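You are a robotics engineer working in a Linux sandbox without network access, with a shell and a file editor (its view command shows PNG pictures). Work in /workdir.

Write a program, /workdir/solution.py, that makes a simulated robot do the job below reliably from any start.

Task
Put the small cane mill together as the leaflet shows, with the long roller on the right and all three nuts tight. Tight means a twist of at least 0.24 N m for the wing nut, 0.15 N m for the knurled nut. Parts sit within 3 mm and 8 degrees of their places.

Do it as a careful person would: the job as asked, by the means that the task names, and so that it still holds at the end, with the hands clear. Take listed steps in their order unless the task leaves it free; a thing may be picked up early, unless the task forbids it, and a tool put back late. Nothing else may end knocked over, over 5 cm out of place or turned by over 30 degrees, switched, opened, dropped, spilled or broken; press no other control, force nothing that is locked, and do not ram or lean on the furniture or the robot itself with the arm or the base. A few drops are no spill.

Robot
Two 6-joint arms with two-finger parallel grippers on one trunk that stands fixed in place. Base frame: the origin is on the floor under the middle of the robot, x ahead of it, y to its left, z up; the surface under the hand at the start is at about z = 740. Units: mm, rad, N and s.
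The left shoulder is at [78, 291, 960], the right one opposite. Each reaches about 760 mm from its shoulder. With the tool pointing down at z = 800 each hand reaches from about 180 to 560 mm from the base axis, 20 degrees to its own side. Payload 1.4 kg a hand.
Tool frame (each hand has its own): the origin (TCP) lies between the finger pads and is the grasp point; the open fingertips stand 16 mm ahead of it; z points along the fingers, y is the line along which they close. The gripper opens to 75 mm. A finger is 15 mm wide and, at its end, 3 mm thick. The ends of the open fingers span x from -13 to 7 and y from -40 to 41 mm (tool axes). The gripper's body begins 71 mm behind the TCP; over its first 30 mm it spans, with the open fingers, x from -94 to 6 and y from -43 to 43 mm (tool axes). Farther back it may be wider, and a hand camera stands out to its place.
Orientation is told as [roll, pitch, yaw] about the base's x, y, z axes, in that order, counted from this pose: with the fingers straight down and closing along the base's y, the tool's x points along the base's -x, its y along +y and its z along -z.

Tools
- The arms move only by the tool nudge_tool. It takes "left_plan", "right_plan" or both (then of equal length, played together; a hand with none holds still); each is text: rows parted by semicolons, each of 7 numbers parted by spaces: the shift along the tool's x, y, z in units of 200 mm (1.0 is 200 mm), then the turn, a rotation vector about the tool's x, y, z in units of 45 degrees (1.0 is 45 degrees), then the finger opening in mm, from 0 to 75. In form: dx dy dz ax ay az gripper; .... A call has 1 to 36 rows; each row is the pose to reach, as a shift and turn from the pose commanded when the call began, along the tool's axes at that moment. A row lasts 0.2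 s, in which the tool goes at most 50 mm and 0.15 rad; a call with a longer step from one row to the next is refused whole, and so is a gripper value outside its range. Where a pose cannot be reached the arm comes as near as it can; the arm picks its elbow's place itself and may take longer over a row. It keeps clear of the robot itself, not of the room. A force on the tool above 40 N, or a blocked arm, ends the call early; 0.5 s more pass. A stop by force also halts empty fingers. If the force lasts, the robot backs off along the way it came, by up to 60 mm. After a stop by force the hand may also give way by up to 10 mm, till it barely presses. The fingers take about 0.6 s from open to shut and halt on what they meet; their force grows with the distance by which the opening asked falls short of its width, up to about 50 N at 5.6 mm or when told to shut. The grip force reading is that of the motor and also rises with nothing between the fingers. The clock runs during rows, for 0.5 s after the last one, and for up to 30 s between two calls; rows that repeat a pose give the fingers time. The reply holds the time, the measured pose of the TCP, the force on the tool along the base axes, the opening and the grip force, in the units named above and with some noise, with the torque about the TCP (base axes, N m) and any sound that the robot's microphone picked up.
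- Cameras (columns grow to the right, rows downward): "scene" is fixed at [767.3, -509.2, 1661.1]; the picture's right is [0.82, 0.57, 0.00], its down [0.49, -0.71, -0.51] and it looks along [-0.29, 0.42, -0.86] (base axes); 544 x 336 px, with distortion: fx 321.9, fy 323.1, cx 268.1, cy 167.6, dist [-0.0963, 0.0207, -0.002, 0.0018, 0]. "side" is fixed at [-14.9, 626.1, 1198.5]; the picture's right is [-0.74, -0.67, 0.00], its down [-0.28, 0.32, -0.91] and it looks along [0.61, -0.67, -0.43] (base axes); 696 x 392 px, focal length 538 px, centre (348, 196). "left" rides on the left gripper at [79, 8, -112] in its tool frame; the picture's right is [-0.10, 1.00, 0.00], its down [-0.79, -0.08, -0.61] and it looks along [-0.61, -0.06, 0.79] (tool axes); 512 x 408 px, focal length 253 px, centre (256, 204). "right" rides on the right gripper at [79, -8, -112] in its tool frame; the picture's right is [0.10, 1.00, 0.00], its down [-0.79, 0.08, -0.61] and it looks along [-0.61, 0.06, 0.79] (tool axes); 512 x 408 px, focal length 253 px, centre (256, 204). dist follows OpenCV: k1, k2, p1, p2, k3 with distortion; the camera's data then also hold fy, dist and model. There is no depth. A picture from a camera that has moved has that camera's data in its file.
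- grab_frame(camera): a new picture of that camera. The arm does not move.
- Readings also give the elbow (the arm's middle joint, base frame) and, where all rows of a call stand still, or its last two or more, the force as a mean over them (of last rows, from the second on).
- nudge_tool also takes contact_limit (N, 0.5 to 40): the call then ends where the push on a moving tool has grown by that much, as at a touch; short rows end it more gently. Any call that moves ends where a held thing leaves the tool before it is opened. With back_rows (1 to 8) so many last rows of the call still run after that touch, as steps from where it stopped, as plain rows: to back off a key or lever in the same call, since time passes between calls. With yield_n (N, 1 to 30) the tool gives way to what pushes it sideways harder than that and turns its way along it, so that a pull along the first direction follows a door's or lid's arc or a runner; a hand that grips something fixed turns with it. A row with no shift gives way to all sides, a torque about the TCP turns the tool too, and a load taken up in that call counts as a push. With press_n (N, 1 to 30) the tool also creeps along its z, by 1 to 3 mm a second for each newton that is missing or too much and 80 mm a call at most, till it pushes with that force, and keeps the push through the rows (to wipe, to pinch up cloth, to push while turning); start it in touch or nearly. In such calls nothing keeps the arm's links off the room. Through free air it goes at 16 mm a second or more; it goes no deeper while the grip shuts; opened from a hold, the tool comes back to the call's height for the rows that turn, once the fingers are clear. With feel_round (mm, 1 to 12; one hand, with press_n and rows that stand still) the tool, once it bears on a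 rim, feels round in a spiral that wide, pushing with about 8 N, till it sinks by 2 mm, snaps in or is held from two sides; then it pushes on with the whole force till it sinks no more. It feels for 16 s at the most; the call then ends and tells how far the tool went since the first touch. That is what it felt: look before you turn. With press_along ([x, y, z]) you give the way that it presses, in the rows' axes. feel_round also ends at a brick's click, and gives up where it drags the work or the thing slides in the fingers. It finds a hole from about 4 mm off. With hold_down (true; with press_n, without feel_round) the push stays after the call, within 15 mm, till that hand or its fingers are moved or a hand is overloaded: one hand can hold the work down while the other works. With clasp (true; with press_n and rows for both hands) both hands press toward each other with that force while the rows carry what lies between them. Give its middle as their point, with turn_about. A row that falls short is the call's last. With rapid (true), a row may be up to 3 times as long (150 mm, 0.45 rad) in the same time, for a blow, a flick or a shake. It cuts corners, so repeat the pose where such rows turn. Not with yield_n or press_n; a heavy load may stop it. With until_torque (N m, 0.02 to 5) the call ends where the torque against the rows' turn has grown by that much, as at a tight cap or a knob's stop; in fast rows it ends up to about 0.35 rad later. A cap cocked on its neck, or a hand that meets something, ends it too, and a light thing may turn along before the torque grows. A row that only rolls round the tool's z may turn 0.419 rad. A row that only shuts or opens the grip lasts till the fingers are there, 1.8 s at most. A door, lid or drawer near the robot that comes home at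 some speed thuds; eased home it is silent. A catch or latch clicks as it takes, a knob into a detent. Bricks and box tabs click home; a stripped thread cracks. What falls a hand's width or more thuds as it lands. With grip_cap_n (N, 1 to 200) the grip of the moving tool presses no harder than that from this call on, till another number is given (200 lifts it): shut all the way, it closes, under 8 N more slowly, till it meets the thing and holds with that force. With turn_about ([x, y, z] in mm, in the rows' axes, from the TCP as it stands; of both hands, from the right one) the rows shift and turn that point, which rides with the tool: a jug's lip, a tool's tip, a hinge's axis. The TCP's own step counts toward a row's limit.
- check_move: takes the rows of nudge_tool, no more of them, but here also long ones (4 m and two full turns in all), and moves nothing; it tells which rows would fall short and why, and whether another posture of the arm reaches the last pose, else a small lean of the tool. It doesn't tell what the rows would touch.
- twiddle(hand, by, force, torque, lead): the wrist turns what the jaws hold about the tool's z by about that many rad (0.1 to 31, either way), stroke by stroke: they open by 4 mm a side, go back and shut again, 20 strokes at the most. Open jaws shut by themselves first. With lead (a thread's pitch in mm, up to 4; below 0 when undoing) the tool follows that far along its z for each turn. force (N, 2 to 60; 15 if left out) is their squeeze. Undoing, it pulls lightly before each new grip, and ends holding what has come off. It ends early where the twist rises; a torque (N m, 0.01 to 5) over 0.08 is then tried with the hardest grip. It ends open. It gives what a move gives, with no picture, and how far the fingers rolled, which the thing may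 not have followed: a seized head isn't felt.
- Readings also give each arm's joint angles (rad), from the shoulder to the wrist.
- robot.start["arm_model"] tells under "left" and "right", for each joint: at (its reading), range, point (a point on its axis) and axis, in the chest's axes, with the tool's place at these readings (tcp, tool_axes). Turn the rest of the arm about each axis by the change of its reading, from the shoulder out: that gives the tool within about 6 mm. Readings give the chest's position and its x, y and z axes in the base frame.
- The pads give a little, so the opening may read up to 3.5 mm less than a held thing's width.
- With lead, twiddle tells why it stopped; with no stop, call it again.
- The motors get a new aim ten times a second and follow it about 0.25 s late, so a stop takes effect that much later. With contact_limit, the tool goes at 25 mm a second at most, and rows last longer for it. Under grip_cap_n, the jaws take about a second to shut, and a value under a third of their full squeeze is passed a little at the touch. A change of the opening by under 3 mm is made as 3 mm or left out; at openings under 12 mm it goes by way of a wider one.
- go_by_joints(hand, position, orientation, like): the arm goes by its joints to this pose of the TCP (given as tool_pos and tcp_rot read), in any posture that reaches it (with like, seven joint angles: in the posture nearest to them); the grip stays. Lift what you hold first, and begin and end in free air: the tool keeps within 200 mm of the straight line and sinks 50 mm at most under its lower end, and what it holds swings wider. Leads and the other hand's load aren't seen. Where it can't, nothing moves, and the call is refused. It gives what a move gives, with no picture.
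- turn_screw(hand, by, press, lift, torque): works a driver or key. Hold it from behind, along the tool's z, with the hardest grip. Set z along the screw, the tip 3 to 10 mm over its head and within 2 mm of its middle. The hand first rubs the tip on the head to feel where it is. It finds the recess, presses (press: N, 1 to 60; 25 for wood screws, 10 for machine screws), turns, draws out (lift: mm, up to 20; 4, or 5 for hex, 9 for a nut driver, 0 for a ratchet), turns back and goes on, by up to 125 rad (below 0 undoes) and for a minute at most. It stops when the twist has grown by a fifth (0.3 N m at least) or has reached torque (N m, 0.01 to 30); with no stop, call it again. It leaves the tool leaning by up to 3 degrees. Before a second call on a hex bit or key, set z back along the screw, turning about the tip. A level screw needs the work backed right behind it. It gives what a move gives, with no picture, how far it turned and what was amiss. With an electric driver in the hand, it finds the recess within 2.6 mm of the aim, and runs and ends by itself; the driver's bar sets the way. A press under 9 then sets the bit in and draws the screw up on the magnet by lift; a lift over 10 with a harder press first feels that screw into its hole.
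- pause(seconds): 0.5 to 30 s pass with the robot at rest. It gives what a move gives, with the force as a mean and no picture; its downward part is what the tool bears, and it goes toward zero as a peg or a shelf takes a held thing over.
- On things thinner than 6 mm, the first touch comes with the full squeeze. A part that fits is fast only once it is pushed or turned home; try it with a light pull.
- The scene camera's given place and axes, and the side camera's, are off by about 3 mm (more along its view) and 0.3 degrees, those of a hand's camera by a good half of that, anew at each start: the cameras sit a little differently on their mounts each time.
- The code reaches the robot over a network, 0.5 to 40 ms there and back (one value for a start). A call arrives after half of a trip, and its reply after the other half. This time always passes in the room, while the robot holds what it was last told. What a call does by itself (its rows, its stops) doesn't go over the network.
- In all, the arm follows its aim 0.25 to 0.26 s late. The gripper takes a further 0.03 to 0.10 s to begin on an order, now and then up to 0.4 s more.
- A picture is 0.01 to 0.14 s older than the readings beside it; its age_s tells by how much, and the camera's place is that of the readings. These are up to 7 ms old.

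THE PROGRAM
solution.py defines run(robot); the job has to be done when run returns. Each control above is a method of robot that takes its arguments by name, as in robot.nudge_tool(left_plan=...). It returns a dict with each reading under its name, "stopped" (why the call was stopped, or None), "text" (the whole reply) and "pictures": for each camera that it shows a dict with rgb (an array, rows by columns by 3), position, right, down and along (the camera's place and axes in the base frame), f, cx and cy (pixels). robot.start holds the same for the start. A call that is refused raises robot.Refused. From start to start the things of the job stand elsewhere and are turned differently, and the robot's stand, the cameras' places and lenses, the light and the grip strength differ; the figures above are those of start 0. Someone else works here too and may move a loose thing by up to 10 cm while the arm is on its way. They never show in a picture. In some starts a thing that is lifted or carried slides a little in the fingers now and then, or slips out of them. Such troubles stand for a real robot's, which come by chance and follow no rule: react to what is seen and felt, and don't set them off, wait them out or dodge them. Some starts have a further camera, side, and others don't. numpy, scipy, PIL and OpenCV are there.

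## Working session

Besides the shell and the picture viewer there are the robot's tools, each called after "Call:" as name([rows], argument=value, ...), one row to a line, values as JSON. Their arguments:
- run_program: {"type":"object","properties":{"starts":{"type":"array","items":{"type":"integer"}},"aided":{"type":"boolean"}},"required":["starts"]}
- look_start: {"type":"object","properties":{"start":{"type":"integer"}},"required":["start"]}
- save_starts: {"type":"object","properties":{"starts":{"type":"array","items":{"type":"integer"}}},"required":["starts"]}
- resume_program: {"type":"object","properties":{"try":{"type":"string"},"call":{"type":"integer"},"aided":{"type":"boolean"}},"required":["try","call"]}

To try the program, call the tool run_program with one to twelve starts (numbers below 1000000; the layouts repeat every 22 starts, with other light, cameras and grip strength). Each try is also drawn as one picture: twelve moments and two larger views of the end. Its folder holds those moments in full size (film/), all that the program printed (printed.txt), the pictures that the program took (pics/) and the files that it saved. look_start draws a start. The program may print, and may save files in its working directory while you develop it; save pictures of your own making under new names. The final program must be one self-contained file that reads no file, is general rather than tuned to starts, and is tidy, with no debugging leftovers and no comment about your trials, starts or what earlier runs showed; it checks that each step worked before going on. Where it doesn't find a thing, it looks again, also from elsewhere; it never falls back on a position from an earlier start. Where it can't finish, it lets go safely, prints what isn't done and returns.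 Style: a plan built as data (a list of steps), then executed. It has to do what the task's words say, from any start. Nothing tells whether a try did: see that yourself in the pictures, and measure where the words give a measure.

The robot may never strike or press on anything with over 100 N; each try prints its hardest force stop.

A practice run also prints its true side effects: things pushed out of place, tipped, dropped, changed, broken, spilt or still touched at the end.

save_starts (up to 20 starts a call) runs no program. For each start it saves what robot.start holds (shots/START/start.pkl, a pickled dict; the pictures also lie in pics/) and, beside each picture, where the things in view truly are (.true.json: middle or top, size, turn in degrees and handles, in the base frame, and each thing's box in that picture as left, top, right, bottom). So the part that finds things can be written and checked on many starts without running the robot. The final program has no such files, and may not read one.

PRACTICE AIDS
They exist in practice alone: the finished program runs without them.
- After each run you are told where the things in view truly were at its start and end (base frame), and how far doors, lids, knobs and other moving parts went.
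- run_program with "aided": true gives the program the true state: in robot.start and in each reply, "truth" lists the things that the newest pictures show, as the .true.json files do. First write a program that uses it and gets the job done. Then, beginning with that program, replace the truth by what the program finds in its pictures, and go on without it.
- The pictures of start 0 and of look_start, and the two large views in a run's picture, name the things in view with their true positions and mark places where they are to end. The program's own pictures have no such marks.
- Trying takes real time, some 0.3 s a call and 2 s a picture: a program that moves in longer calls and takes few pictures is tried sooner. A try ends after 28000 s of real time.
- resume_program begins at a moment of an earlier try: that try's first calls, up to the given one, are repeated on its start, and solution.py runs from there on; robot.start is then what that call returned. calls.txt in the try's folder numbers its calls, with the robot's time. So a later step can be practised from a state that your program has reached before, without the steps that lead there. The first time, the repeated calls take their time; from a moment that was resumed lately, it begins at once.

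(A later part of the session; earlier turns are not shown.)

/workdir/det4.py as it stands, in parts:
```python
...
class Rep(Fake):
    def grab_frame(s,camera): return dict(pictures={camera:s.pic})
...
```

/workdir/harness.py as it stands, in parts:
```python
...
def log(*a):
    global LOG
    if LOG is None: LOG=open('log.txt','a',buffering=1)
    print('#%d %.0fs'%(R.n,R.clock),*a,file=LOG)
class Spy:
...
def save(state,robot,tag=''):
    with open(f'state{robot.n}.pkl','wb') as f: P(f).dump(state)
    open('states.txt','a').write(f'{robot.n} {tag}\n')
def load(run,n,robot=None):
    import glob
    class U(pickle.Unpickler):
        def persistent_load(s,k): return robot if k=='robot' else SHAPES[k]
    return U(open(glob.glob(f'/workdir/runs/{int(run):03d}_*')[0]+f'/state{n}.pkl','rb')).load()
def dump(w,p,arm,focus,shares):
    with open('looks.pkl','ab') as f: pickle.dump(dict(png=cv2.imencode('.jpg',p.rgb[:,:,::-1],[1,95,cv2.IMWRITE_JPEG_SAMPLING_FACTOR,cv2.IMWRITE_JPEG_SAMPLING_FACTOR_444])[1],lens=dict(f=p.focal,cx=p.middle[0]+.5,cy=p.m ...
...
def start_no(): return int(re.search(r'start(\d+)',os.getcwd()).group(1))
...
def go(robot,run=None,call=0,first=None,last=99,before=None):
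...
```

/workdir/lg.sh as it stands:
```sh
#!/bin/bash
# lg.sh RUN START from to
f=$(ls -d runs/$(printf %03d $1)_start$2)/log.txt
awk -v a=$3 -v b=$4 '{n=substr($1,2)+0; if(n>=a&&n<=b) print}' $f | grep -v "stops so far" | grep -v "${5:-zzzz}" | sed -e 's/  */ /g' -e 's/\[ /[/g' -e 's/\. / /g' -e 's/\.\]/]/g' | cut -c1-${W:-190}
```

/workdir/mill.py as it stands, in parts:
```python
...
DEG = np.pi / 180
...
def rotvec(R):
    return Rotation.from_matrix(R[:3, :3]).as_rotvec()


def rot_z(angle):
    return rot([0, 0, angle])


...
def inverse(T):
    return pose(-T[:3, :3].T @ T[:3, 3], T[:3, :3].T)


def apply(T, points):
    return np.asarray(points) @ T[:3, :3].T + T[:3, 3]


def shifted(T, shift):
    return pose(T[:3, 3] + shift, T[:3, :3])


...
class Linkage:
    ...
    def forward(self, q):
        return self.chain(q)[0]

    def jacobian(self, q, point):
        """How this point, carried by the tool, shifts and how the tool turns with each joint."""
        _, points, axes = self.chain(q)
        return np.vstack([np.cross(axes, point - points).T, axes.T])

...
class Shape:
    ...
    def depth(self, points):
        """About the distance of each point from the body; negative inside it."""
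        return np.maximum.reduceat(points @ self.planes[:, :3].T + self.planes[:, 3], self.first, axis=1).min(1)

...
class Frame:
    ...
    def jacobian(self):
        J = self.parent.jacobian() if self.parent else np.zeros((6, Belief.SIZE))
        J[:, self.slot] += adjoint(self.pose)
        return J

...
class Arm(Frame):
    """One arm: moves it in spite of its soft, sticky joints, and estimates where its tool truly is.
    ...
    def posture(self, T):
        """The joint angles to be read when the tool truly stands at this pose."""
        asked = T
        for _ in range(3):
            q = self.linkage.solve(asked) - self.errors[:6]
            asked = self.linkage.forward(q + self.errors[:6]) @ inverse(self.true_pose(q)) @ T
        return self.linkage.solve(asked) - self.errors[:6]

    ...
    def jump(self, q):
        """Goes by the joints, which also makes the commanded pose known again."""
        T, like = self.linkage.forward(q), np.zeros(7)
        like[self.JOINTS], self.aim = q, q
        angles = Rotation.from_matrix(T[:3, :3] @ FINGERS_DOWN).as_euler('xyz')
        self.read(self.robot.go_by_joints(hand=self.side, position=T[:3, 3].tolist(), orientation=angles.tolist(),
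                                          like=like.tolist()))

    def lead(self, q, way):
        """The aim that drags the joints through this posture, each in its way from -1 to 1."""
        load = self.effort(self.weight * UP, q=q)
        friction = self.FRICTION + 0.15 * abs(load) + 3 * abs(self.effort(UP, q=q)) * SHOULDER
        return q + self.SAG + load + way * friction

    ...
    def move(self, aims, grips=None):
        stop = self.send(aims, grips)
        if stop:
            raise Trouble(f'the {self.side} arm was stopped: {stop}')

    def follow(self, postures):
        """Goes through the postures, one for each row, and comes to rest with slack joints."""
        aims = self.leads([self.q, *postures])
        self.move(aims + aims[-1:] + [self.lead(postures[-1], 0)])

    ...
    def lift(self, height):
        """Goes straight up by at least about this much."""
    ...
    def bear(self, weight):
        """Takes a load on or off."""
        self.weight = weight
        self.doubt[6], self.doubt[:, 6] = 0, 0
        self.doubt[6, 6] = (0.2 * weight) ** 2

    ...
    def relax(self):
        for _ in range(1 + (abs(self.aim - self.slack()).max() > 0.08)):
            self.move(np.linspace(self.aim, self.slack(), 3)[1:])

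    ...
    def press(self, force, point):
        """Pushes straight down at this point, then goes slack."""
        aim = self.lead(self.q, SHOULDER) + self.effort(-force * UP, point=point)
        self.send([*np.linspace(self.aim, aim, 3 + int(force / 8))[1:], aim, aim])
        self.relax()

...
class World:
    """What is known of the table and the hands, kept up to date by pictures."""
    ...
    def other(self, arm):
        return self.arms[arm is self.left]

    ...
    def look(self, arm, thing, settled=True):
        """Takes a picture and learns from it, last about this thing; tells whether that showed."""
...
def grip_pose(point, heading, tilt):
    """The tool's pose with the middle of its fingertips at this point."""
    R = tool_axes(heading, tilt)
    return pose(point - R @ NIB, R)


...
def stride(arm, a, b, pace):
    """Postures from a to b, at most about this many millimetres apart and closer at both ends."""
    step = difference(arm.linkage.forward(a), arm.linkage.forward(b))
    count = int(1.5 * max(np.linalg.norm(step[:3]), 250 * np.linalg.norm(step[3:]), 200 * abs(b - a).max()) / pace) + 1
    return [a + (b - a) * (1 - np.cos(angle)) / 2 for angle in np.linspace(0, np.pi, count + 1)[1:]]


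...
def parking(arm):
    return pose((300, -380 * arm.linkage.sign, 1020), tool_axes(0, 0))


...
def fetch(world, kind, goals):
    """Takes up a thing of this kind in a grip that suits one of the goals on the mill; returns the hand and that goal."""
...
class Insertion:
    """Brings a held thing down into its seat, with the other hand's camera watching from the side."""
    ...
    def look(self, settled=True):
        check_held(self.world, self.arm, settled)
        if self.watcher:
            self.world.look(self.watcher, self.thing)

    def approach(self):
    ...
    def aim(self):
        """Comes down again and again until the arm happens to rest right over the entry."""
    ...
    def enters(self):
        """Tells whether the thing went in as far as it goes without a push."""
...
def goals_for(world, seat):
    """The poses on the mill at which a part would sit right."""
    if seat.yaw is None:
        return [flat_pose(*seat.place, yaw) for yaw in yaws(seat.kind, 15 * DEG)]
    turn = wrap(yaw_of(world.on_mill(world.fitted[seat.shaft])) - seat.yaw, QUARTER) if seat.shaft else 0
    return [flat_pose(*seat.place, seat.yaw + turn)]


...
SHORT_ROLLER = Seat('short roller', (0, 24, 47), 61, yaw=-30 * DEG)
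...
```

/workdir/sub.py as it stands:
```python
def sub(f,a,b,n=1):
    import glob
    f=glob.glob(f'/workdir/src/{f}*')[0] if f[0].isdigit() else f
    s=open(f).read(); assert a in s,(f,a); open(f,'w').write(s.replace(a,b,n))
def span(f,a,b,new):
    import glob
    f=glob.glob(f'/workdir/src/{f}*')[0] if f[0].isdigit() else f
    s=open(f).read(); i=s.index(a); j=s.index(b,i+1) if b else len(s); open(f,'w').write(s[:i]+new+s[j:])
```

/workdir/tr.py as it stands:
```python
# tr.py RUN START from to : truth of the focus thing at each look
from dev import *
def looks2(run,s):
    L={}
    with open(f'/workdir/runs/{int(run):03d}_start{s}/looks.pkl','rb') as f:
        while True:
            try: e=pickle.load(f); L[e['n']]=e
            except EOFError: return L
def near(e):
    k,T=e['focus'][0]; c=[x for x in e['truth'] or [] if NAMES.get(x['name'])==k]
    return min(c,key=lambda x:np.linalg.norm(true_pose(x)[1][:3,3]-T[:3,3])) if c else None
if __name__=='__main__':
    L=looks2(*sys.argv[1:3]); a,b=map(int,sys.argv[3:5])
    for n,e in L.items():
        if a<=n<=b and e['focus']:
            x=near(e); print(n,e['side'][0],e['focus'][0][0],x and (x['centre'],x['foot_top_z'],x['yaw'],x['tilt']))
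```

```bash
cd /workdir && cat runs/029_start0/states.txt | head -8; cat > solution.py <<'EOF'
import sys; sys.path.insert(0,'/workdir')
from harness import *
import harness
def show(w,arm,tag):
    r=w.robot.grab_frame(camera=w.other(arm).side)
    s=' '.join('%s %s t%d'%(x['name'][0],np.array(x['centre'],int)-[535,-26,0],x['tilt']) for x in sorted(r['truth'],key=lambda x:x['name']) if ('bush' in x['name'] or 'short' in x['name']) and abs(x['centre'][1]+26)<25)
    log('SHOW',tag,s,arm.force)
def before(w):
    seat=SHORT_ROLLER
    arm,goal=fetch(w,seat.kind,goals_for(w,seat)); i=Insertion(w,arm,seat,goal); i.approach()
    save((w,i),w.robot,'approached')
    for k in range(12):
        i.aim(); show(w,arm,'aimed')
        ok=i.enters(); show(w,arm,'entered %s'%ok)
        arm.press(8,i.thing.position); show(w,arm,'pressed')
        arm.bear(0); arm.relax(); show(w,arm,'relaxed')
        w.robot.pause(seconds=4); show(w,arm,'paused')
        arm.bear(5); arm.lift(24); i.look(False)
def run(robot): go(robot,29,122,before=before,last=0)
EOF
```

```text
15 find the mill and its parts
50 put the strainer into the spout
89 press in the left bush
122 press in the right bush
165 stand the short roller on the left
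214 stand the long roller on the right
```

Call:
resume_program(try="029_start0", call=122, aided=true)

```text
start 0: the program crashed; ended at 204 s after 0 calls; force stops 0; side effects: none; picture: runs/032_start0/film.png
truly, at the start (base frame, mm): brass bush middle [416.0, 31.0, 750.0], turned -126.0 degrees; short roller middle [654.0, 249.0, 799.0], turned -104.0 degrees; mill gear middle [620.0, -220.0, 749.0], turned -90.0 degrees; brass bush middle [558.0, 138.0, 750.0], turned -115.0 degrees; long roller middle [637.0, 179.0, 811.0], turned -104.0 degrees; mill gear middle [619.0, -304.0, 749.0], turned -97.0 degrees; bridge plate middle [439.0, 191.0, 757.0], turned -51.0 degrees; mill crank middle [553.0, -306.0, 770.0], turned -95.0 degrees; drain strainer middle [549.0, 247.0, 755.0], turned -99.0 degrees; wing nut middle [401.0, -101.0, 750.0], turned -23.0 degrees; wing nut middle [412.0, -284.0, 750.0], turned 30.0 degrees; knurled nut middle [344.0, -231.0, 747.0], turned -108.0 degrees; bridge rest middle [439.0, 191.0, 746.0], turned -51.0 degrees; drilled block middle [646.0, 214.0, 751.0], turned -104.0 degrees
truly, at the end (base frame, mm): brass bush middle [535.0, -26.0, 791.0], turned -105.0 degrees; short roller middle [654.0, 249.0, 799.0], turned -104.0 degrees; mill gear middle [620.0, -220.0, 749.0], turned -90.0 degrees; brass bush middle [535.0, -74.0, 791.0], turned -165.0 degrees; long roller middle [637.0, 179.0, 811.0], turned -104.0 degrees; mill gear middle [619.0, -304.0, 749.0], turned -97.0 degrees; bridge plate middle [439.0, 191.0, 757.0], turned -51.0 degrees; mill crank middle [553.0, -306.0, 770.0], turned -95.0 degrees; drain strainer middle [476.0, -51.0, 795.0], turned -155.0 degrees; wing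 nut middle [401.0, -101.0, 750.0], turned -23.0 degrees; wing nut middle [412.0, -284.0, 750.0], turned 30.0 degrees; knurled nut middle [344.0, -231.0, 747.0], turned -108.0 degrees; bridge rest middle [439.0, 191.0, 746.0], turned -51.0 degrees; cane mill leaflet middle [823.0, -170.0, 873.0], turned -77.0 degrees; drilled block middle [646.0, 214.0, 751.0], turned -104.0 degrees
Traceback (most recent call last):
  File "solution.py", line 19, in run
    def run(robot): go(robot,29,122,before=before,last=0)
                    ~~^^^^^^^^^^^^^^^^^^^^^^^^^^^^^^^^^^^
  File "/workdir/harness.py", line 112, in go
    else: w,k=load(run,call,robot); w.robot=robot
              ~~~~^^^^^^^^^^^^^^^^
  File "/workdir/harness.py", line 37, in load
    return U(open(glob.glob(f'/workdir/runs/{int(run):03d}_*')[0]+f'/state{n}.pkl','rb')).load()
             ~~~~^^^^^^^^^^^^^^^^^^^^^^^^^^^^^^^^^^^^^^^^^^^^^^^^^^^^^^^^^^^^^^^^^^^^^^^
FileNotFoundError: [Errno 2] No such file or directory: '/workdir/runs/029_start4/state122.pkl'
```

```bash
cd /workdir && python3 - <<'EOF'
from sub import *
sub('harness.py',"def load(run,n,robot=None):\n    import glob\n","def load(run,n,robot=None,start=None):\n")
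sub('harness.py',"glob.glob(f'/workdir/runs/{int(run):03d}_*')[0]+f'/state{n}.pkl'","f'/workdir/runs/{int(run):03d}_start{start_no() if start is None else start}/state{n}.pkl'")
EOF
```

```text
(no output)
```

Call:
resume_program(try="029_start0", call=122, aided=true)

```text
start 0: the program ran to its end; ended at 670 s after 337 calls; force stops 0; side effects: moenda idle is still touched; picture: runs/033_start0/film.png
truly, at the start (base frame, mm): brass bush middle [416.0, 31.0, 750.0], turned -126.0 degrees; short roller middle [654.0, 249.0, 799.0], turned -104.0 degrees; mill gear middle [620.0, -220.0, 749.0], turned -90.0 degrees; brass bush middle [558.0, 138.0, 750.0], turned -115.0 degrees; long roller middle [637.0, 179.0, 811.0], turned -104.0 degrees; mill gear middle [619.0, -304.0, 749.0], turned -97.0 degrees; bridge plate middle [439.0, 191.0, 757.0], turned -51.0 degrees; mill crank middle [553.0, -306.0, 770.0], turned -95.0 degrees; drain strainer middle [549.0, 247.0, 755.0], turned -99.0 degrees; wing nut middle [401.0, -101.0, 750.0], turned -23.0 degrees; wing nut middle [412.0, -284.0, 750.0], turned 30.0 degrees; knurled nut middle [344.0, -231.0, 747.0], turned -108.0 degrees; bridge rest middle [439.0, 191.0, 746.0], turned -51.0 degrees; drilled block middle [646.0, 214.0, 751.0], turned -104.0 degrees
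truly, at the end (base frame, mm): brass bush middle [535.0, -26.0, 791.0], turned -92.0 degrees; short roller middle [532.0, -24.0, 862.0], turned -122.0 degrees; mill gear middle [620.0, -220.0, 749.0], turned -90.0 degrees; brass bush middle [535.0, -74.0, 791.0], turned -165.0 degrees; long roller middle [636.0, 179.0, 811.0], turned -103.0 degrees; mill gear middle [619.0, -304.0, 749.0], turned -97.0 degrees; bridge plate middle [439.0, 191.0, 757.0], turned -51.0 degrees; mill crank middle [553.0, -306.0, 770.0], turned -95.0 degrees; drain strainer middle [476.0, -51.0, 795.0], turned -155.0 degrees; wing nut middle [401.0, -101.0, 750.0], turned -23.0 degrees; wing nut middle [412.0, -284.0, 750.0], turned 30.0 degrees; knurled nut middle [344.0, -231.0, 747.0], turned -108.0 degrees; bridge rest middle [439.0, 191.0, 746.0], turned -51.0 degrees; drilled block middle [645.0, 215.0, 751.0], turned -103.0 degrees; cane mill leaflet middle [823.0, -170.0, 873.0], turned -77.0 degrees

real 626 s, waited 614, cpu 15
```

```bash
cd /workdir && grep "SHOW\|TROUBLE\|STOP" runs/033_start0/log.txt | cut -c1-120 | awk '{$1="";$3="";print}' | paste - - - - - | sed 's/  */ /g' | cut -c1-420
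```

```text
 266s aimed b [ 0 0 791] t0 s [ 1 0 856] t2 [-4.4 2.1 -8. ]	 271s entered True b [ 1 0 791] t2 s [ 3 -1 838] t2 [ 4.3 -2.5 3.8]	 274s pressed b [ 1 0 791] t2 s [ 3 -1 838] t2 [ 2.6 -0.9 -5.3]	 275s relaxed b [ 1 0 791] t1 s [ 2 -1 838] t2 [-1.2 1. -1.4]	 280s paused b [ 1 0 791] t1 s [ 2 -1 838] t2 [-1.2 1. -1.4]
 296s aimed b [ 0 0 791] t0 s [ 1 -1 857] t1 [-0.8 -0.8 -5.5]	 301s entered True b [ 0 -1 791] t0 s [ 1 -1 838] t1 [ 3.1 -2.2 2.1]	 305s pressed b [ 0 -1 791] t0 s [ 1 -1 838] t1 [ 0.2 -0.3 -5.7]	 306s relaxed b [ 0 -1 791] t0 s [ 1 -1 838] t1 [ 0.6 -0.5 -1.4]	 310s paused b [ 0 0 791] t0 s [ 1 -1 838] t1 [ 0.6 -0.5 -1.4]
 321s aimed b [ 0 0 791] t0 s [ 0 -1 854] t2 [-2.3 1.4 -5.9]	 326s entered True b [ 0 0 791] t0 s [ 2 -1 838] t1 [ 1.3 -1.4 0.5]	 330s pressed b [ 0 -1 791] t1 s [ 2 -1 838] t1 [ 2.6 -1.6 -3.7]	 331s relaxed b [ 0 0 791] t0 s [ 2 -1 838] t1 [0.8 0. 0.4]	 335s paused b [ 0 0 791] t0 s [ 2 -1 838] t1 [0.8 0. 0.4]
 366s aimed b [ 0 1 792] t2 s [ 2 -2 857] t1 [ 3.8 -3.7 -3.8]	 371s entered True b [ 0 0 791] t1 s [ 1 -1 838] t1 [ 6.1 -4.3 -0.2]	 374s pressed b [ 0 0 791] t1 s [ 1 -1 838] t1 [-1.3 1.2 -6.3]	 375s relaxed b [ 0 0 791] t1 s [ 1 -1 838] t1 [ 3.4 -2.2 0.1]	 380s paused b [ 0 0 791] t1 s [ 1 0 838] t1 [ 3.4 -2.2 0.1]
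 393s aimed b [ 0 0 791] t1 s [ 0 -1 855] t2 [-3.4 2.3 -7. ]	 398s entered True b [ 0 0 791] t1 s [ 1 -1 838] t1 [10.1 -7.3 1.6]	 402s pressed b [ 0 0 791] t1 s [ 1 -1 838] t1 [-3.5 2. -6.1]	 403s relaxed b [ 0 0 791] t1 s [ 1 -1 838] t1 [-5.1 3.7 -3.2]	 407s paused b [ 0 0 791] t1 s [ 1 -1 838] t1 [-5.1 3.7 -3.2]
 424s aimed b [ 0 0 791] t1 s [ 1 0 856] t1 [ 9.6 -7.2 -2.1]	 429s entered True b [ 0 0 791] t1 s [ 1 0 838] t1 [12.4 -8.9 3.6]	 433s pressed b [ 0 0 791] t1 s [ 1 0 838] t1 [ 4.8 -2.5 -4. ]	 434s relaxed b [ 0 0 791] t1 s [ 1 0 838] t1 [-2.5 1.2 -1.9]	 438s paused b [ 0 0 791] t1 s [ 1 0 838] t1 [-2.5 1.2 -1.9]
 448s aimed b [ 0 0 791] t1 s [ 1 -1 857] t1 [-3.4 2. -5.6]	 453s entered True b [ 0 0 791] t1 s [ 1 0 838] t1 [12.4 -9. 3.9]	 457s pressed b [ 0 0 791] t1 s [ 1 -1 838] t1 [-6.5 4.5 -6.1]	 458s relaxed b [ 0 0 791] t1 s [ 1 0 838] t1 [ 0.7 -0.1 0.8]	 462s paused b [ 0 0 791] t1 s [ 1 0 838] t1 [ 0.7 -0.1 0.8]
 488s aimed b [ 0 0 791] t1 s [ 0 1 855] t1 [-10.7 9.4 -9.3]	 493s entered True b [ 0 0 791] t0 s [ 1 0 838] t1 [11.2 -8.4 4.4]	 496s pressed b [ 0 0 791] t0 s [ 1 0 838] t1 [ 5.7 -4.1 -2.6]	 497s relaxed b [ 0 0 791] t0 s [ 1 0 838] t1 [ 2. -2.1 0.6]	 502s paused b [ 0 0 791] t0 s [ 1 0 838] t1 [ 2. -2.1 0.6]
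 530s aimed b [ 0 0 791] t0 s [ 2 0 858] t1 [-6.7 3.6 -6.5]	 534s entered True b [ 0 0 791] t0 s [ 1 0 838] t1 [12.3 -8.9 3.7]	 538s pressed b [ 0 0 791] t0 s [ 1 0 838] t1 [ 0.7 -0.3 -4.9]	 539s relaxed b [ 0 0 791] t0 s [ 1 0 838] t1 [-1.6 2.2 -1.5]	 544s paused b [ 0 0 791] t0 s [ 1 0 838] t1 [-1.6 2.2 -1.5]
 570s aimed b [ 0 0 791] t0 s [ 1 -1 856] t1 [-2.1 0.6 -5.2]	 575s entered True b [ 0 0 791] t0 s [ 1 0 838] t1 [13.5 -8.6 3.3]	 578s pressed b [ 0 0 791] t0 s [ 1 0 838] t1 [-0.1 0.5 -4.2]	 579s relaxed b [ 0 0 791] t0 s [ 1 0 838] t1 [ 1.7 -1.5 -0.4]	 584s paused b [ 0 0 791] t0 s [ 1 0 838] t1 [ 1.7 -1.5 -0.4]
 606s aimed b [ 0 0 791] t0 s [ 0 0 855] t2 [-7.9 5.1 -8.4]	 611s entered True b [ 0 0 791] t0 s [ 1 -1 838] t2 [12.1 -7.9 4.1]	 614s pressed b [ 0 0 791] t0 s [ 1 -1 838] t2 [ 3.7 -2.8 -3.8]	 615s relaxed b [ 0 0 791] t0 s [ 1 0 838] t2 [ 4.2 -2.6 0.8]	 620s paused b [ 0 0 791] t0 s [ 1 0 838] t2 [ 4.2 -2.6 0.8]
 652s aimed b [ 0 0 791] t0 s [ 2 -1 858] t2 [-3.7 1.7 -5. ]	 657s entered True b [ 0 0 791] t0 s [ 1 0 838] t1 [13.7 -9. 3.1]	 660s pressed b [ 0 0 791] t0 s [ 1 0 838] t1 [ 4.9 -4.2 -1.5]	 661s relaxed b [ 0 0 791] t0 s [ 1 0 838] t1 [12.1 -9.3 3.9]	 665s paused b [ 0 0 791] t0 s [ 1 0 838] t1 [12.1 -9.3 3.9]
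```

```bash
cd /workdir && cat > slides.py <<'EOF'
from tr import *
run=sys.argv[1]
for s in sys.argv[2:]:
    L=looks2(run,s); last=None; out=[]
    for n,e in L.items():
        if not e['focus']: continue
        k,T=e['focus'][0]
        palms=[P for a,P in e['hands'] if a=='palm']; H=palms[e['side']=='right']
        fs=[P for a,P in e['hands'] if 'finger' in a][2*(e['side']=='right'):][:2]; op=np.linalg.norm(fs[0][:3,3]-fs[1][:3,3])
        loc=inverse(H)@T; g=GRIPS.get(k,[None])[0]
        if not g or op>g.width+4 and not(k=='crank' and op<24) or SHAPES[k].depth(apply(inverse(loc),NIB)[None])[0]>3: 
            if last and last[0]==e['side']: last=None
            continue
        if last and last[:2]==(e['side'],k):
            D=loc@inverse(last[2]); d=apply(D,NIB)-NIB; r=rotvec(D)/DEG
            if np.linalg.norm(d)>1.3 or abs(r[1])>2.5: out.append('#%d %s d%s r%s'%(n,k,d.round(1),r.round(0)))
        last=(e['side'],k,loc)
    print('start',s,len(out)); print('\n'.join('   '+o for o in out[:14]))
EOF
python3 slides.py 29 0 1 2 3 4 5 6 7 | sed 's/  */ /g'; ./lg.sh 29 3 450 500 "glide\|miss [0-9]" | cut -c1-150
```

```text
start 0 2
 #38 strainer d[ 1.2 0.2 -2.2] r[-0. -0. -0.]
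 #208 long roller d[-1.2 -0. -1.5] r[ 0. -1. 0.]
start 1 1
 #34 strainer d[ 0.7 0.2 -1.4] r[ 3. -0. 5.]
start 2 4
 #37 strainer d[ 0.6 0.1 -1.2] r[1. 0. 3.]
 #222 short roller d[ 1.2 0.3 -4.3] r[ 0. -0. -0.]
 #243 short roller d[ 1.9 -0.2 -0.1] r[ 0. -0. 0.]
 #398 wing nut d[-1.6 0.2 2.6] r[ 0. 0. -0.]
start 3 7
 #34 strainer d[ 0.6 0. -1.2] r[ 0. -0. 0.]
 #108 bush d[ 0.6 0.1 -1.2] r[-0. 0. -0.]
 #586 plate d[3.3 0. 2. ] r[ 0. 1. -0.]
 #589 plate d[-0.7 0. 1.3] r[-0. 0. 0.]
 #828 wing nut d[ 1.4 -0.1 0.8] r[-1. 1. -0.]
 #1042 gear d[ 2. -0.1 0.6] r[-0. -1. 0.]
 #1155 knurled nut d[-0.8 0.1 1.1] r[-1. -0. -1.]
start 4 8
 #43 strainer d[ 1.3 0.2 -2.1] r[-1. 0. -2.]
 #144 bush d[-0.9 0.1 1.3] r[ 0. -12. -0.]
 #273 long roller d[ 0.6 0.1 -1.6] r[-0. 1. -0.]
 #339 plate d[-0.6 0.1 1.4] r[-0. 0. 0.]
 #390 wing nut d[-0.8 0.1 1.3] r[ 0. 0. -0.]
 #716 gear d[-0.7 0.1 1.4] r[ 0. -0. -0.]
 #825 crank d[-1.6 0.1 1.2] r[-0. -0. -0.]
 #866 knurled nut d[-2. 0.1 3. ] r[ 0. -0. 0.]
start 5 4
 #36 strainer d[ 0.9 0.1 -1.7] r[ 0. -0. 0.]
 #82 bush d[ 0.7 0. -1.3] r[-1. -0. -1.]
 #210 long roller d[-0.8 -0. 1.6] r[-0. 0. -0.]
 #259 plate d[2.8 0.1 2.5] r[ 0. 1. -0.]
start 6 1
 #40 strainer d[-3.5 -0.2 5.6] r[ 1. -0. 1.]
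start 7 10
 #38 strainer d[ 1.4 0.1 -2.3] r[0. 0. 0.]
 #75 bush d[ 1. 0.2 -1.9] r[-1. 0. -1.]
 #97 bush d[-1.4 -0. 1.3] r[ 1. -8. 1.]
 #168 bush d[-1.2 0.1 1.2] r[ 0. -12. 0.]
 #183 bush d[-1.3 -0. -0.7] r[ 0. -2. 0.]
 #194 bush d[ 0.8 0.1 -1.3] r[ 0. 1. -0.]
 #209 bush d[-1.6 -0. -1.2] r[-0. -3. 0.]
 #214 bush d[ 0.9 0.1 -1.9] r[-0. 2. 0.]
 #229 bush d[-2. -0.1 -1.2] r[ -0. -14. 0.]
 #339 short roller d[ 0.7 0. -2.1] r[-0. 0. 0.]
#450 735s look r plate OK 0.77/260 mill 0.00 [-171.3 139.6 10.5] lean 0.1 yaw 100 | err [-2.5 4.6 -0.5] tilt 0 yaw -80.0
#452 740s lift r 35.0 moved [-2.4 -3.2 35.7] F [1.3 1.8 -5.6] open 31.5
#453 740s look r plate uns OK 0.79/260 mill 0.00 [-174 137.7 47.3] lean 2.5 yaw 99 | err [-2.2 4.7 2.3] tilt 2 yaw -81.0
#454 746s travel r [534 -55 957] miss [-0 -4 -23] cpu 0.6 sim 6
#455 746s look r plate uns OK 0.71/260 mill 0.39 [-15.9 0.7 175.3] lean 4.2 yaw 89 | err [-6.3 1.3 5 ] tilt 5 yaw -90.0
#456 747s key right hand out of reach, approached as far as the arm can row 2 (row 2: the arm can't take that pose from this posture; short by 12.0 mm
#457 748s TROUBLE the right arm was stopped: out of reach @ move < ease < approach < run < fit_part
#460 755s lift r 45.0 moved [-14.1 -5.9 40.6] F [6 2.1 -2.7] open 31.5
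#461 760s travel r [363 84 793] miss [0 -3 -1] cpu 0.4 sim 5
#462 760s look r plate uns OK 0.77/260 mill 0.00 [-171.1 136.4 34.2] lean 1.5 yaw 100 | err [-12.3 6.4 2.2] tilt 1 yaw -80.0
#463 763s ease r miss [8.7 4.3 8 ] [0.7 -3 0.3] trail [-2 -8 -4 -15 5 -11] w 3.1 q3 1.66
#464 766s dip r 17.1 moved [-5.7 -2.3 -12 ] F [-6.7 -4.3 2.7] open 31.5
#466 768s set_grip r 49.5 moved [-0.1 0.1 0.1] F [2.2 1.3 -0.3] open 49.5
#467 770s lift r 26.8 moved [0.7 1.5 24.1] F [-1.1 -0.2 -1.6] open 49.5
#468 770s look r plate uns OK 0.77/260 mill 0.00 [-157.4 139.4 10.8] lean 0.4 yaw 101 | err [-0.9 4.5 -0.2] tilt 0 yaw -79.0
#469 772s travel r [377 83 820] miss [2 -0 2] cpu 0.4 sim 2
#470 772s look r plate uns OK 0.81/238 mill 0.00 [-157.4 139 11 ] lean 0.5 yaw 101 | err [-0.8 4.2 0 ] tilt 0 yaw -79.0
#470 772s TAKE plate right cost 6.7 at [375 92 752] head 101 tilt 45 goal [533 -46 859]
#471 774s travel r [377 82 790] miss [-3 -4 -6] cpu 0.4 sim 2
#472 774s look r plate OK 0.79/260 mill 0.00 [-157.2 138.6 11.1] lean 0.5 yaw 101 | err [-0.6 3.7 0.1] tilt 0 yaw -79.0
#474 778s ease r miss [5 2.7 4.9] [0.5 -1.6 0.4] trail [-1 -3 1 -13 1 -1] w 0.0 q3 1.72
#475 778s look r plate OK 0.73/260 mill 0.00 [-157.2 138.7 11 ] lean 0.4 yaw 101 | err [-0.6 3.8 -0 ] tilt 0 yaw -79.0
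#476 781s ease r miss [1.3 0.9 1.9] [0.2 -0.5 0 ] trail [-2 -1 1 -11 -0 -0] w 0.0 q3 1.72
#477 781s look r plate OK 0.76/260 mill 0.00 [-157.2 138.6 11 ] lean 0.4 yaw 101 | err [-0.6 3.7 -0 ] tilt 0 yaw -79.0
#478 784s ease r miss [1.2 1.3 0.3] [0.1 -0.3 0 ] trail [-2 -2 3 -10 -1 0] w 0.0 q3 1.72
#479 784s look r plate OK 0.76/260 mill 0.00 [-157.1 138.5 11 ] lean 0.4 yaw 101 | err [-0.6 3.6 0 ] tilt 0 yaw -79.0
#480 785s set_grip r 0.0 moved [-0.1 -0.5 0.1] F [-2.1 -0.8 1 ] open 31.7
#481 785s look r plate OK 0.76/260 mill 0.00 [-157.1 138.4 11 ] lean 0.4 yaw 101 | err [-1.5 3.5 0 ] tilt 0 yaw -79.0
#482 788s STOPPED stopped in row 11 (right hand): the held thing left the tool; the commanded pose is now the measured one
#482 788s key stopped in row 11 (right hand) the held thing left the tool; the commanded pose is now the measured one
#485 791s set_grip r 18.0 moved [0 0.3 -0 ] F [0.9 0.3 -1.1] open 18.0
#486 795s lift r 45.0 moved [1.2 0.4 43.3] F [-3.3 -1.8 -1.8] open 18.0
#487 802s travel r [300 -380 1020] miss [4 -1 1] cpu 0.3 sim 7
#488 806s travel l [350 120 960] miss [4 -1 2] cpu 0.1 sim 4
#489 806s shoot left fing 0.84 fing 0.93 mill 0.46 rest 0.28 shor 0.62 long 0.53 bloc 0.57 stra 0.68 wing 0.43
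#489 806s found plate [374 92 752] 102 off 10
#489 806s still lost []
#490 810s travel l [300 380 1020] miss [1 -1 -1] cpu 0.1 sim 4
#491 817s travel r [376 82 820] miss [-2 -4 -3] cpu 0.4 sim 7
#492 817s look r plate uns OK 0.78/242 mill 0.00 [-154.3 138.5 11 ] lean 0.2 yaw 101 | err [2.5 4.7 0 ] tilt 0 yaw -78.0
#492 817s TAKE plate left cost 0.0 at [378 92 752] head -78 tilt 20 goal [340 -120 740]
#493 824s travel r [300 -380 1020] miss [2 -0 -1] cpu 0.3 sim 7
#494 829s travel l [378 96 793] miss [0 1 1] cpu 0.3 sim 5
#495 829s look l plate OK 0.86/260 mill 0.47 [-159.1 138.4 11.2] lean 0.1 yaw 102 | err [-2 4.5 0.2] tilt 0 yaw -78.0
#497 834s ease l miss [5 -2.8 3.8] [-0.5 -0.3 0.3] trail [2 -1 9 -8 -3 -7] w 0.0 q3 1.96
#498 834s look l plate OK 0.87/260 mill 0.50 [-159.5 138.4 11.2] lean 0.2 yaw 102 | err [-2.4 4.6 0.2] tilt 0 yaw -78.0
#499 837s ease l miss [0.9 -0.1 1.6] [0 -0.1 -0.2] trail [2 -0 12 -12 -2 -5] w 0.0 q3 1.97
#500 837s look l plate OK 0.83/260 mill 0.52 [-159.6 138.4 11.2] lean 0.3 yaw 102 | err [-2.5 4.6 0.2] tilt 0 yaw -78.0
```

```bash
cd /workdir && ./lg.sh 29 2 405 492 "glide\|miss [0-9]\|key" | cut -c1-150
```

```text
#406 692s press r 5.0 moved [-0.2 -1 -0.5] F [2.3 2.4 2.7] open 14.6
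#407 692s look r wing nut uns OK 0.41/132 mill 0.69 [0.2 85 136.4] lean 0.6 yaw 45 | err [-9.3 1.6 0.7] tilt 0 yaw 45.0
#408 692s look l wing nut OK 0.48/76 mill 0.54 [0.3 85.1 136.5] lean 0.6 yaw 45 | err [-9.2 1.6 0.8] tilt 0 yaw 45.0
#410 695s set_grip r 32.8 moved [-0 -0.2 -0.1] F [-6.1 -2.9 -2.1] open 32.5
#411 698s lift r 36.9 moved [0.7 -0.1 32 ] F [-0.7 -1.2 -1.2] open 32.5
#412 698s look r wing nut OK 0.46/167 mill 0.75 [0.2 85.1 137 ] lean 0.3 yaw 46 | err [-9.4 1.7 1.3] tilt 0 yaw 45.0
#412 698s ===== 8 tighten the left wing nut
#413 705s travel r [300 -380 1020] miss [-0 1 3] cpu 0.3 sim 7
#414 710s travel l [519 33 932] miss [2 -1 1] cpu 0.2 sim 5
#415 710s look l wing nut uns OK 0.59/184 mill 0.73 [-0 85 137] lean 0.3 yaw 45 | err [-9.6 1.5 1.3] tilt 0 yaw 45.0
#417 716s ease l miss [-0.3 -2.5 4 ] [-0.7 -0.4 -0.2] trail [-4 3 -6 -3 -0 -4] w 0.0 q3 0.63
#418 716s look l wing nut uns OK 0.64/194 mill 0.61 [-0.1 85 137 ] lean 0.3 yaw 45 | err [-9.6 1.5 1.3] tilt 0 yaw 45.0
#419 719s ease l miss [-1.2 0.9 0.2] [0.3 0.3 -0 ] trail [-4 3 -5 -8 -1 -3] w 0.0 q3 0.70
#420 720s set_grip l 0.0 moved [1.2 -0.7 1.1] F [3.1 -3.2 0 ] open 14.3
#421 726s drag l moved [8.1 11.7 -0.5] turn -119 F [-16.3 6.3 0.7] M [-0.02 -0.02 0.19] open 13.4
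#424 733s set_grip l 0.0 moved [-2 3.1 -0.2] F [5.4 -3.6 3.4] open 14.0
#425 736s STOPPED stopped in row 10 (left hand): the held thing left the tool; the commanded pose is now the measured one
#426 737s drag l moved [-4.5 6.6 1.1] turn -58 F [-0.1 0.3 -0.3] M [0.02 0.01 0.01] open 0.0
#427 738s drag l moved [1 1.1 0.2] turn -7 F [-7.1 2.2 -0.9] M [-0.05 -0.2 0.13] open 0.0
#428 739s drag l moved [0.2 0.3 -0 ] turn -7 F [-8.8 3.4 0.9] M [-0.02 -0.1 0.15] open 0.0
#429 740s drag l moved [0.1 0.3 -0.2] turn -7 F [-12.5 5.7 -0.6] M [0 -0.13 0.17] open 0.0
#430 741s drag l moved [0.5 0.1 -0 ] turn -7 F [-13.4 5.2 -0.4] M [-0.04 -0.13 0.17] open 0.0
#431 742s drag l moved [0.7 0.6 -0.2] turn -7 F [-14.5 4.8 0 ] M [-0.01 -0.11 0.15] open 0.0
#432 743s drag l moved [0.6 -0.1 -0 ] turn -7 F [-14.8 4.6 -1.4] M [0.04 -0.11 0.15] open 0.0
#433 744s drag l moved [0.9 0.4 0.1] turn -7 F [-15.8 4.8 -1.6] M [0.01 -0.12 0.13] open 0.0
#434 745s drag l moved [1 0.3 -0 ] turn -7 F [-16.8 4.2 -1.2] M [0.03 -0.15 0.12] open 0.0
#437 752s set_grip l 0.0 moved [-1.9 1.9 0 ] F [2.6 -0.3 0 ] open 15.1
#438 754s drag l moved [1.1 1.9 0.2] turn -6 F [13.2 -11.6 5.1] M [0.13 0.13 0.1 ] open 15.1
#439 754s drag l moved [-0.2 0.8 -0 ] turn -7 F [12.4 -10.9 4.4] M [0.07 0.05 0.17] open 15.1
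#440 755s drag l moved [-0.3 0.8 0 ] turn -7 F [12 -9.7 4 ] M [0 0.05 0.16] open 15.1
#441 756s drag l moved [-0.1 1 -0.2] turn -7 F [11 -9.6 3.9] M [0.07 0.08 0.13] open 15.1
#442 757s drag l moved [-0 0.7 -0.2] turn -7 F [8.1 -6.9 1.6] M [0.07 0.08 0.19] open 15.1
#443 758s drag l moved [0.1 0.7 0 ] turn -7 F [11.4 -10 3.4] M [0.15 0.08 0.17] open 15.1
#444 759s drag l moved [0 0.9 -0.5] turn -7 F [9.1 -5.9 1.7] M [0.11 0.07 0.19] open 15.1
#445 760s drag l moved [0.3 0.7 0 ] turn -7 F [11.7 -7.9 3.2] M [0.07 0.12 0.16] open 14.8
#446 761s drag l moved [0.4 0.6 0.2] turn -7 F [11.6 -7.2 3.9] M [0 0.14 0.19] open 14.8
#447 762s drag l moved [-0.2 0.6 -0.6] turn -7 F [-12.6 5.2 -0.4] M [-0.09 -0.09 0.19] open 14.8
#448 763s drag l moved [0.5 0.6 -0.1] turn -7 F [-13 5.6 0.5] M [-0.09 -0.06 0.19] open 14.8
#449 764s drag l moved [0.8 0.8 -0.2] turn -7 F [-14 4.4 -0.5] M [-0.03 -0.08 0.21] open 14.8
#450 765s drag l moved [0.7 0.4 0.2] turn -7 F [-14.2 5.1 -0.8] M [0 -0.19 0.17] open 14.8
#451 766s drag l moved [0.6 0.4 -0 ] turn -7 F [-12.4 4.3 -0.3] M [-0.03 -0.07 0.19] open 14.8
#452 767s drag l moved [1.1 0.6 -0.2] turn -7 F [-15.5 5.2 -1.3] M [-0.01 -0.06 0.14] open 14.8
#453 768s drag l moved [0.9 -0.1 0.4] turn -7 F [-17.4 5.3 0 ] M [0 -0.02 0.15] open 14.8
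#454 769s drag l moved [1.5 -0.1 0.1] turn -7 F [-15.1 4.5 -0.1] M [0.03 -0.04 0.16] open 14.8
#457 776s set_grip l 0.0 moved [-1.5 1.2 0.5] F [1.5 -0.3 -0.1] open 14.8
#458 782s drag l moved [8.4 11.7 -0.2] turn -118 F [-15.8 5.4 0.6] M [0.04 0 0.15] open 14.6
#461 789s set_grip l 0.0 moved [-1 1.2 -0.5] F [-5.5 6.2 0.9] open 34.7
#462 795s drag l moved [7.1 7.9 0 ] turn -118 F [-16.4 5 0.2] M [0.16 0.21 0.18] open 34.7
#465 801s look l wing nut uns OK 0.59/208 mill 0.74 [-0.1 84.9 134.9] lean 0.4 yaw 173 | err [-9.7 1.5 1.2] tilt 0 yaw 172.0
#466 804s ease l miss [1.8 -0.1 -0.2] [0.3 -0.2 0.4] trail [-4 -5 9 -16 -5 -6] w 0.0 q3 0.69
#467 805s set_grip l 0.0 moved [-1.6 0.8 -0.1] F [-4.2 2.9 0.5] open 14.3
#468 809s drag l moved [7 11.5 -0.7] turn -119 F [-17.4 5.6 -0.2] M [0.01 -0.03 0.2 ] open 14.3
#471 817s set_grip l 0.0 moved [-4.3 0.8 0.5] F [-3.1 2.3 0.4] open 12.9
#472 823s drag l moved [9.5 19.3 3.6] turn -118 F [-14.9 5.7 0.3] M [0.11 -0.01 0.16] open 2.5
#475 830s set_grip l 0.0 moved [-7.4 1.5 2.4] F [-10.4 7.1 0.6] open 2.5
#475 830s TROUBLE the fingers missed the wing nut @ shut < tighten
#477 832s set_grip l 20.5 moved [-1.9 1.6 -3 ] F [9.6 -7.6 2.7] open 20.4
#478 836s lift l 45.0 moved [-1.7 3.8 50.5] F [3.7 -3.6 3 ] open 20.4
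#479 838s travel l [519 33 930] miss [-2 1 -5] cpu 0.3 sim 2
#480 838s look l wing nut uns OK 0.58/185 mill 0.70 [-0.1 84.9 133.9] lean 0.4 yaw -150 | err [-9.7 1.5 1.2] tilt 0 yaw -150.0
#482 842s ease l miss [4.9 -4.5 12.6] [-1.4 -1.7 0 ] trail [-4 -2 20 -17 -4 -7] w 0.0 q3 0.62
#483 842s look l wing nut uns OK 0.56/177 mill 0.57 [-0.2 84.9 133.9] lean 0.4 yaw -150 | err [-9.7 1.4 1.2] tilt 0 yaw -150.0
#484 846s ease l miss [-1.2 1.5 -6.8] [0.8 0.8 -0 ] trail [-4 -11 20 -20 -6 -6] w 0.0 q3 0.70
#485 847s set_grip l 0.0 moved [0.4 -0.3 -0.1] F [-6.1 5 -0.7] open 15.1
#486 852s drag l moved [6.4 10.7 -0.6] turn -119 F [-17.5 6 -0.3] M [0 0.07 0.17] open 15.1
#489 859s set_grip l 0.0 moved [-2.1 -0.3 6.1] F [-1.4 0.6 0.6] open 0.0
#489 859s TROUBLE the fingers missed the wing nut @ shut < tighten
#491 861s set_grip l 18.0 moved [-0.9 0.5 -1.3] F [9.5 -8.1 3.5] open 17.9
#492 865s lift l 45.0 moved [0.8 0.4 57.5] F [-4.7 4.5 0 ] open 17.9
```

```bash
cd /workdir && cat > solution.py <<'EOF'
import sys; sys.path.insert(0,'/workdir')
from harness import *
import harness
def ease(a,q,up,shares,hold=3,start_rows=2):
    back=np.array(up,float); J=a.linkage.jacobian(q,a.linkage.forward(q)[:3,3])[:2]
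    back[4]*=-np.sign(J[:,4]@J[:,0]); way=-np.sign(back)
    start=[a.lead(e,np.sign(q+back-a.q)) for e in np.linspace(a.q,q+back,start_rows+1)[1:]]
    final=[a.lead(q+s*back,way) for s in shares]
    a.move(start+start[-1:]+final+final[-1:]*hold+[a.lead(q,0)])
U=Arm.RUN_UP
V={'A':(U,(1,.5,0)),
   'B':(U*[1,2,2,1,1,1],(1,.5,0)),
   'C':(U*[2,2.5,2.5,2,2,2],(1,.67,.33,0)),
   'D':(U*[1,2,2,1,1,1],(0,)),
   'E':(U,(0,)),
   'F':(U*[1.5,2,2,1.5,1.5,1.5],(1,.75,.5,.25,0)),
   'G':(U*[1.5,2,2,1.5,1.5,1.5],(.5,0))}
def run(robot):
    harness.R=robot=Spy(robot); w=World(robot,[]); rng=np.random.default_rng(0); out={}
    for a in w.arms: a.jump(a.posture(parking(a)))
    a=w.arms[start_no()%2]
    for q3 in (0.72,0.95,1.25,1.9):
        b=-0.3*(1 if a.side=='left' else -1)
        T=min((grip_pose(np.r_[a.linkage.foot[:2]+r*rot_z(b)[:2,0],930],b,35*DEG) for r in range(250,700,3)),key=lambda T:abs(a.posture(T)[2]-q3))
        a.follow(stride(a,a.q,a.posture(T),30))
        for k,(up,sh) in V.items():
            E=[];Q=[]
            for i in range(9):
                G=shifted(T,rng.normal(size=3)); q=a.posture(G); ease(a,q,up,sh)
                E.append(a.linkage.forward(a.q)[:3,3]-G[:3,3]); Q.append(a.q-q)
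            out[q3,k]=E,Q; E=np.array(E)[1:]@rot_z(b); Q=np.array(Q)[1:]*1e3
            print(q3,k,'sd',E.std(0).round(1),'mean',E.mean(0).round(1),'jsd',Q.std(0).round(1))
    pickle.dump(out,open('ease.pkl','wb'))
EOF
```

```text
(no output)
```

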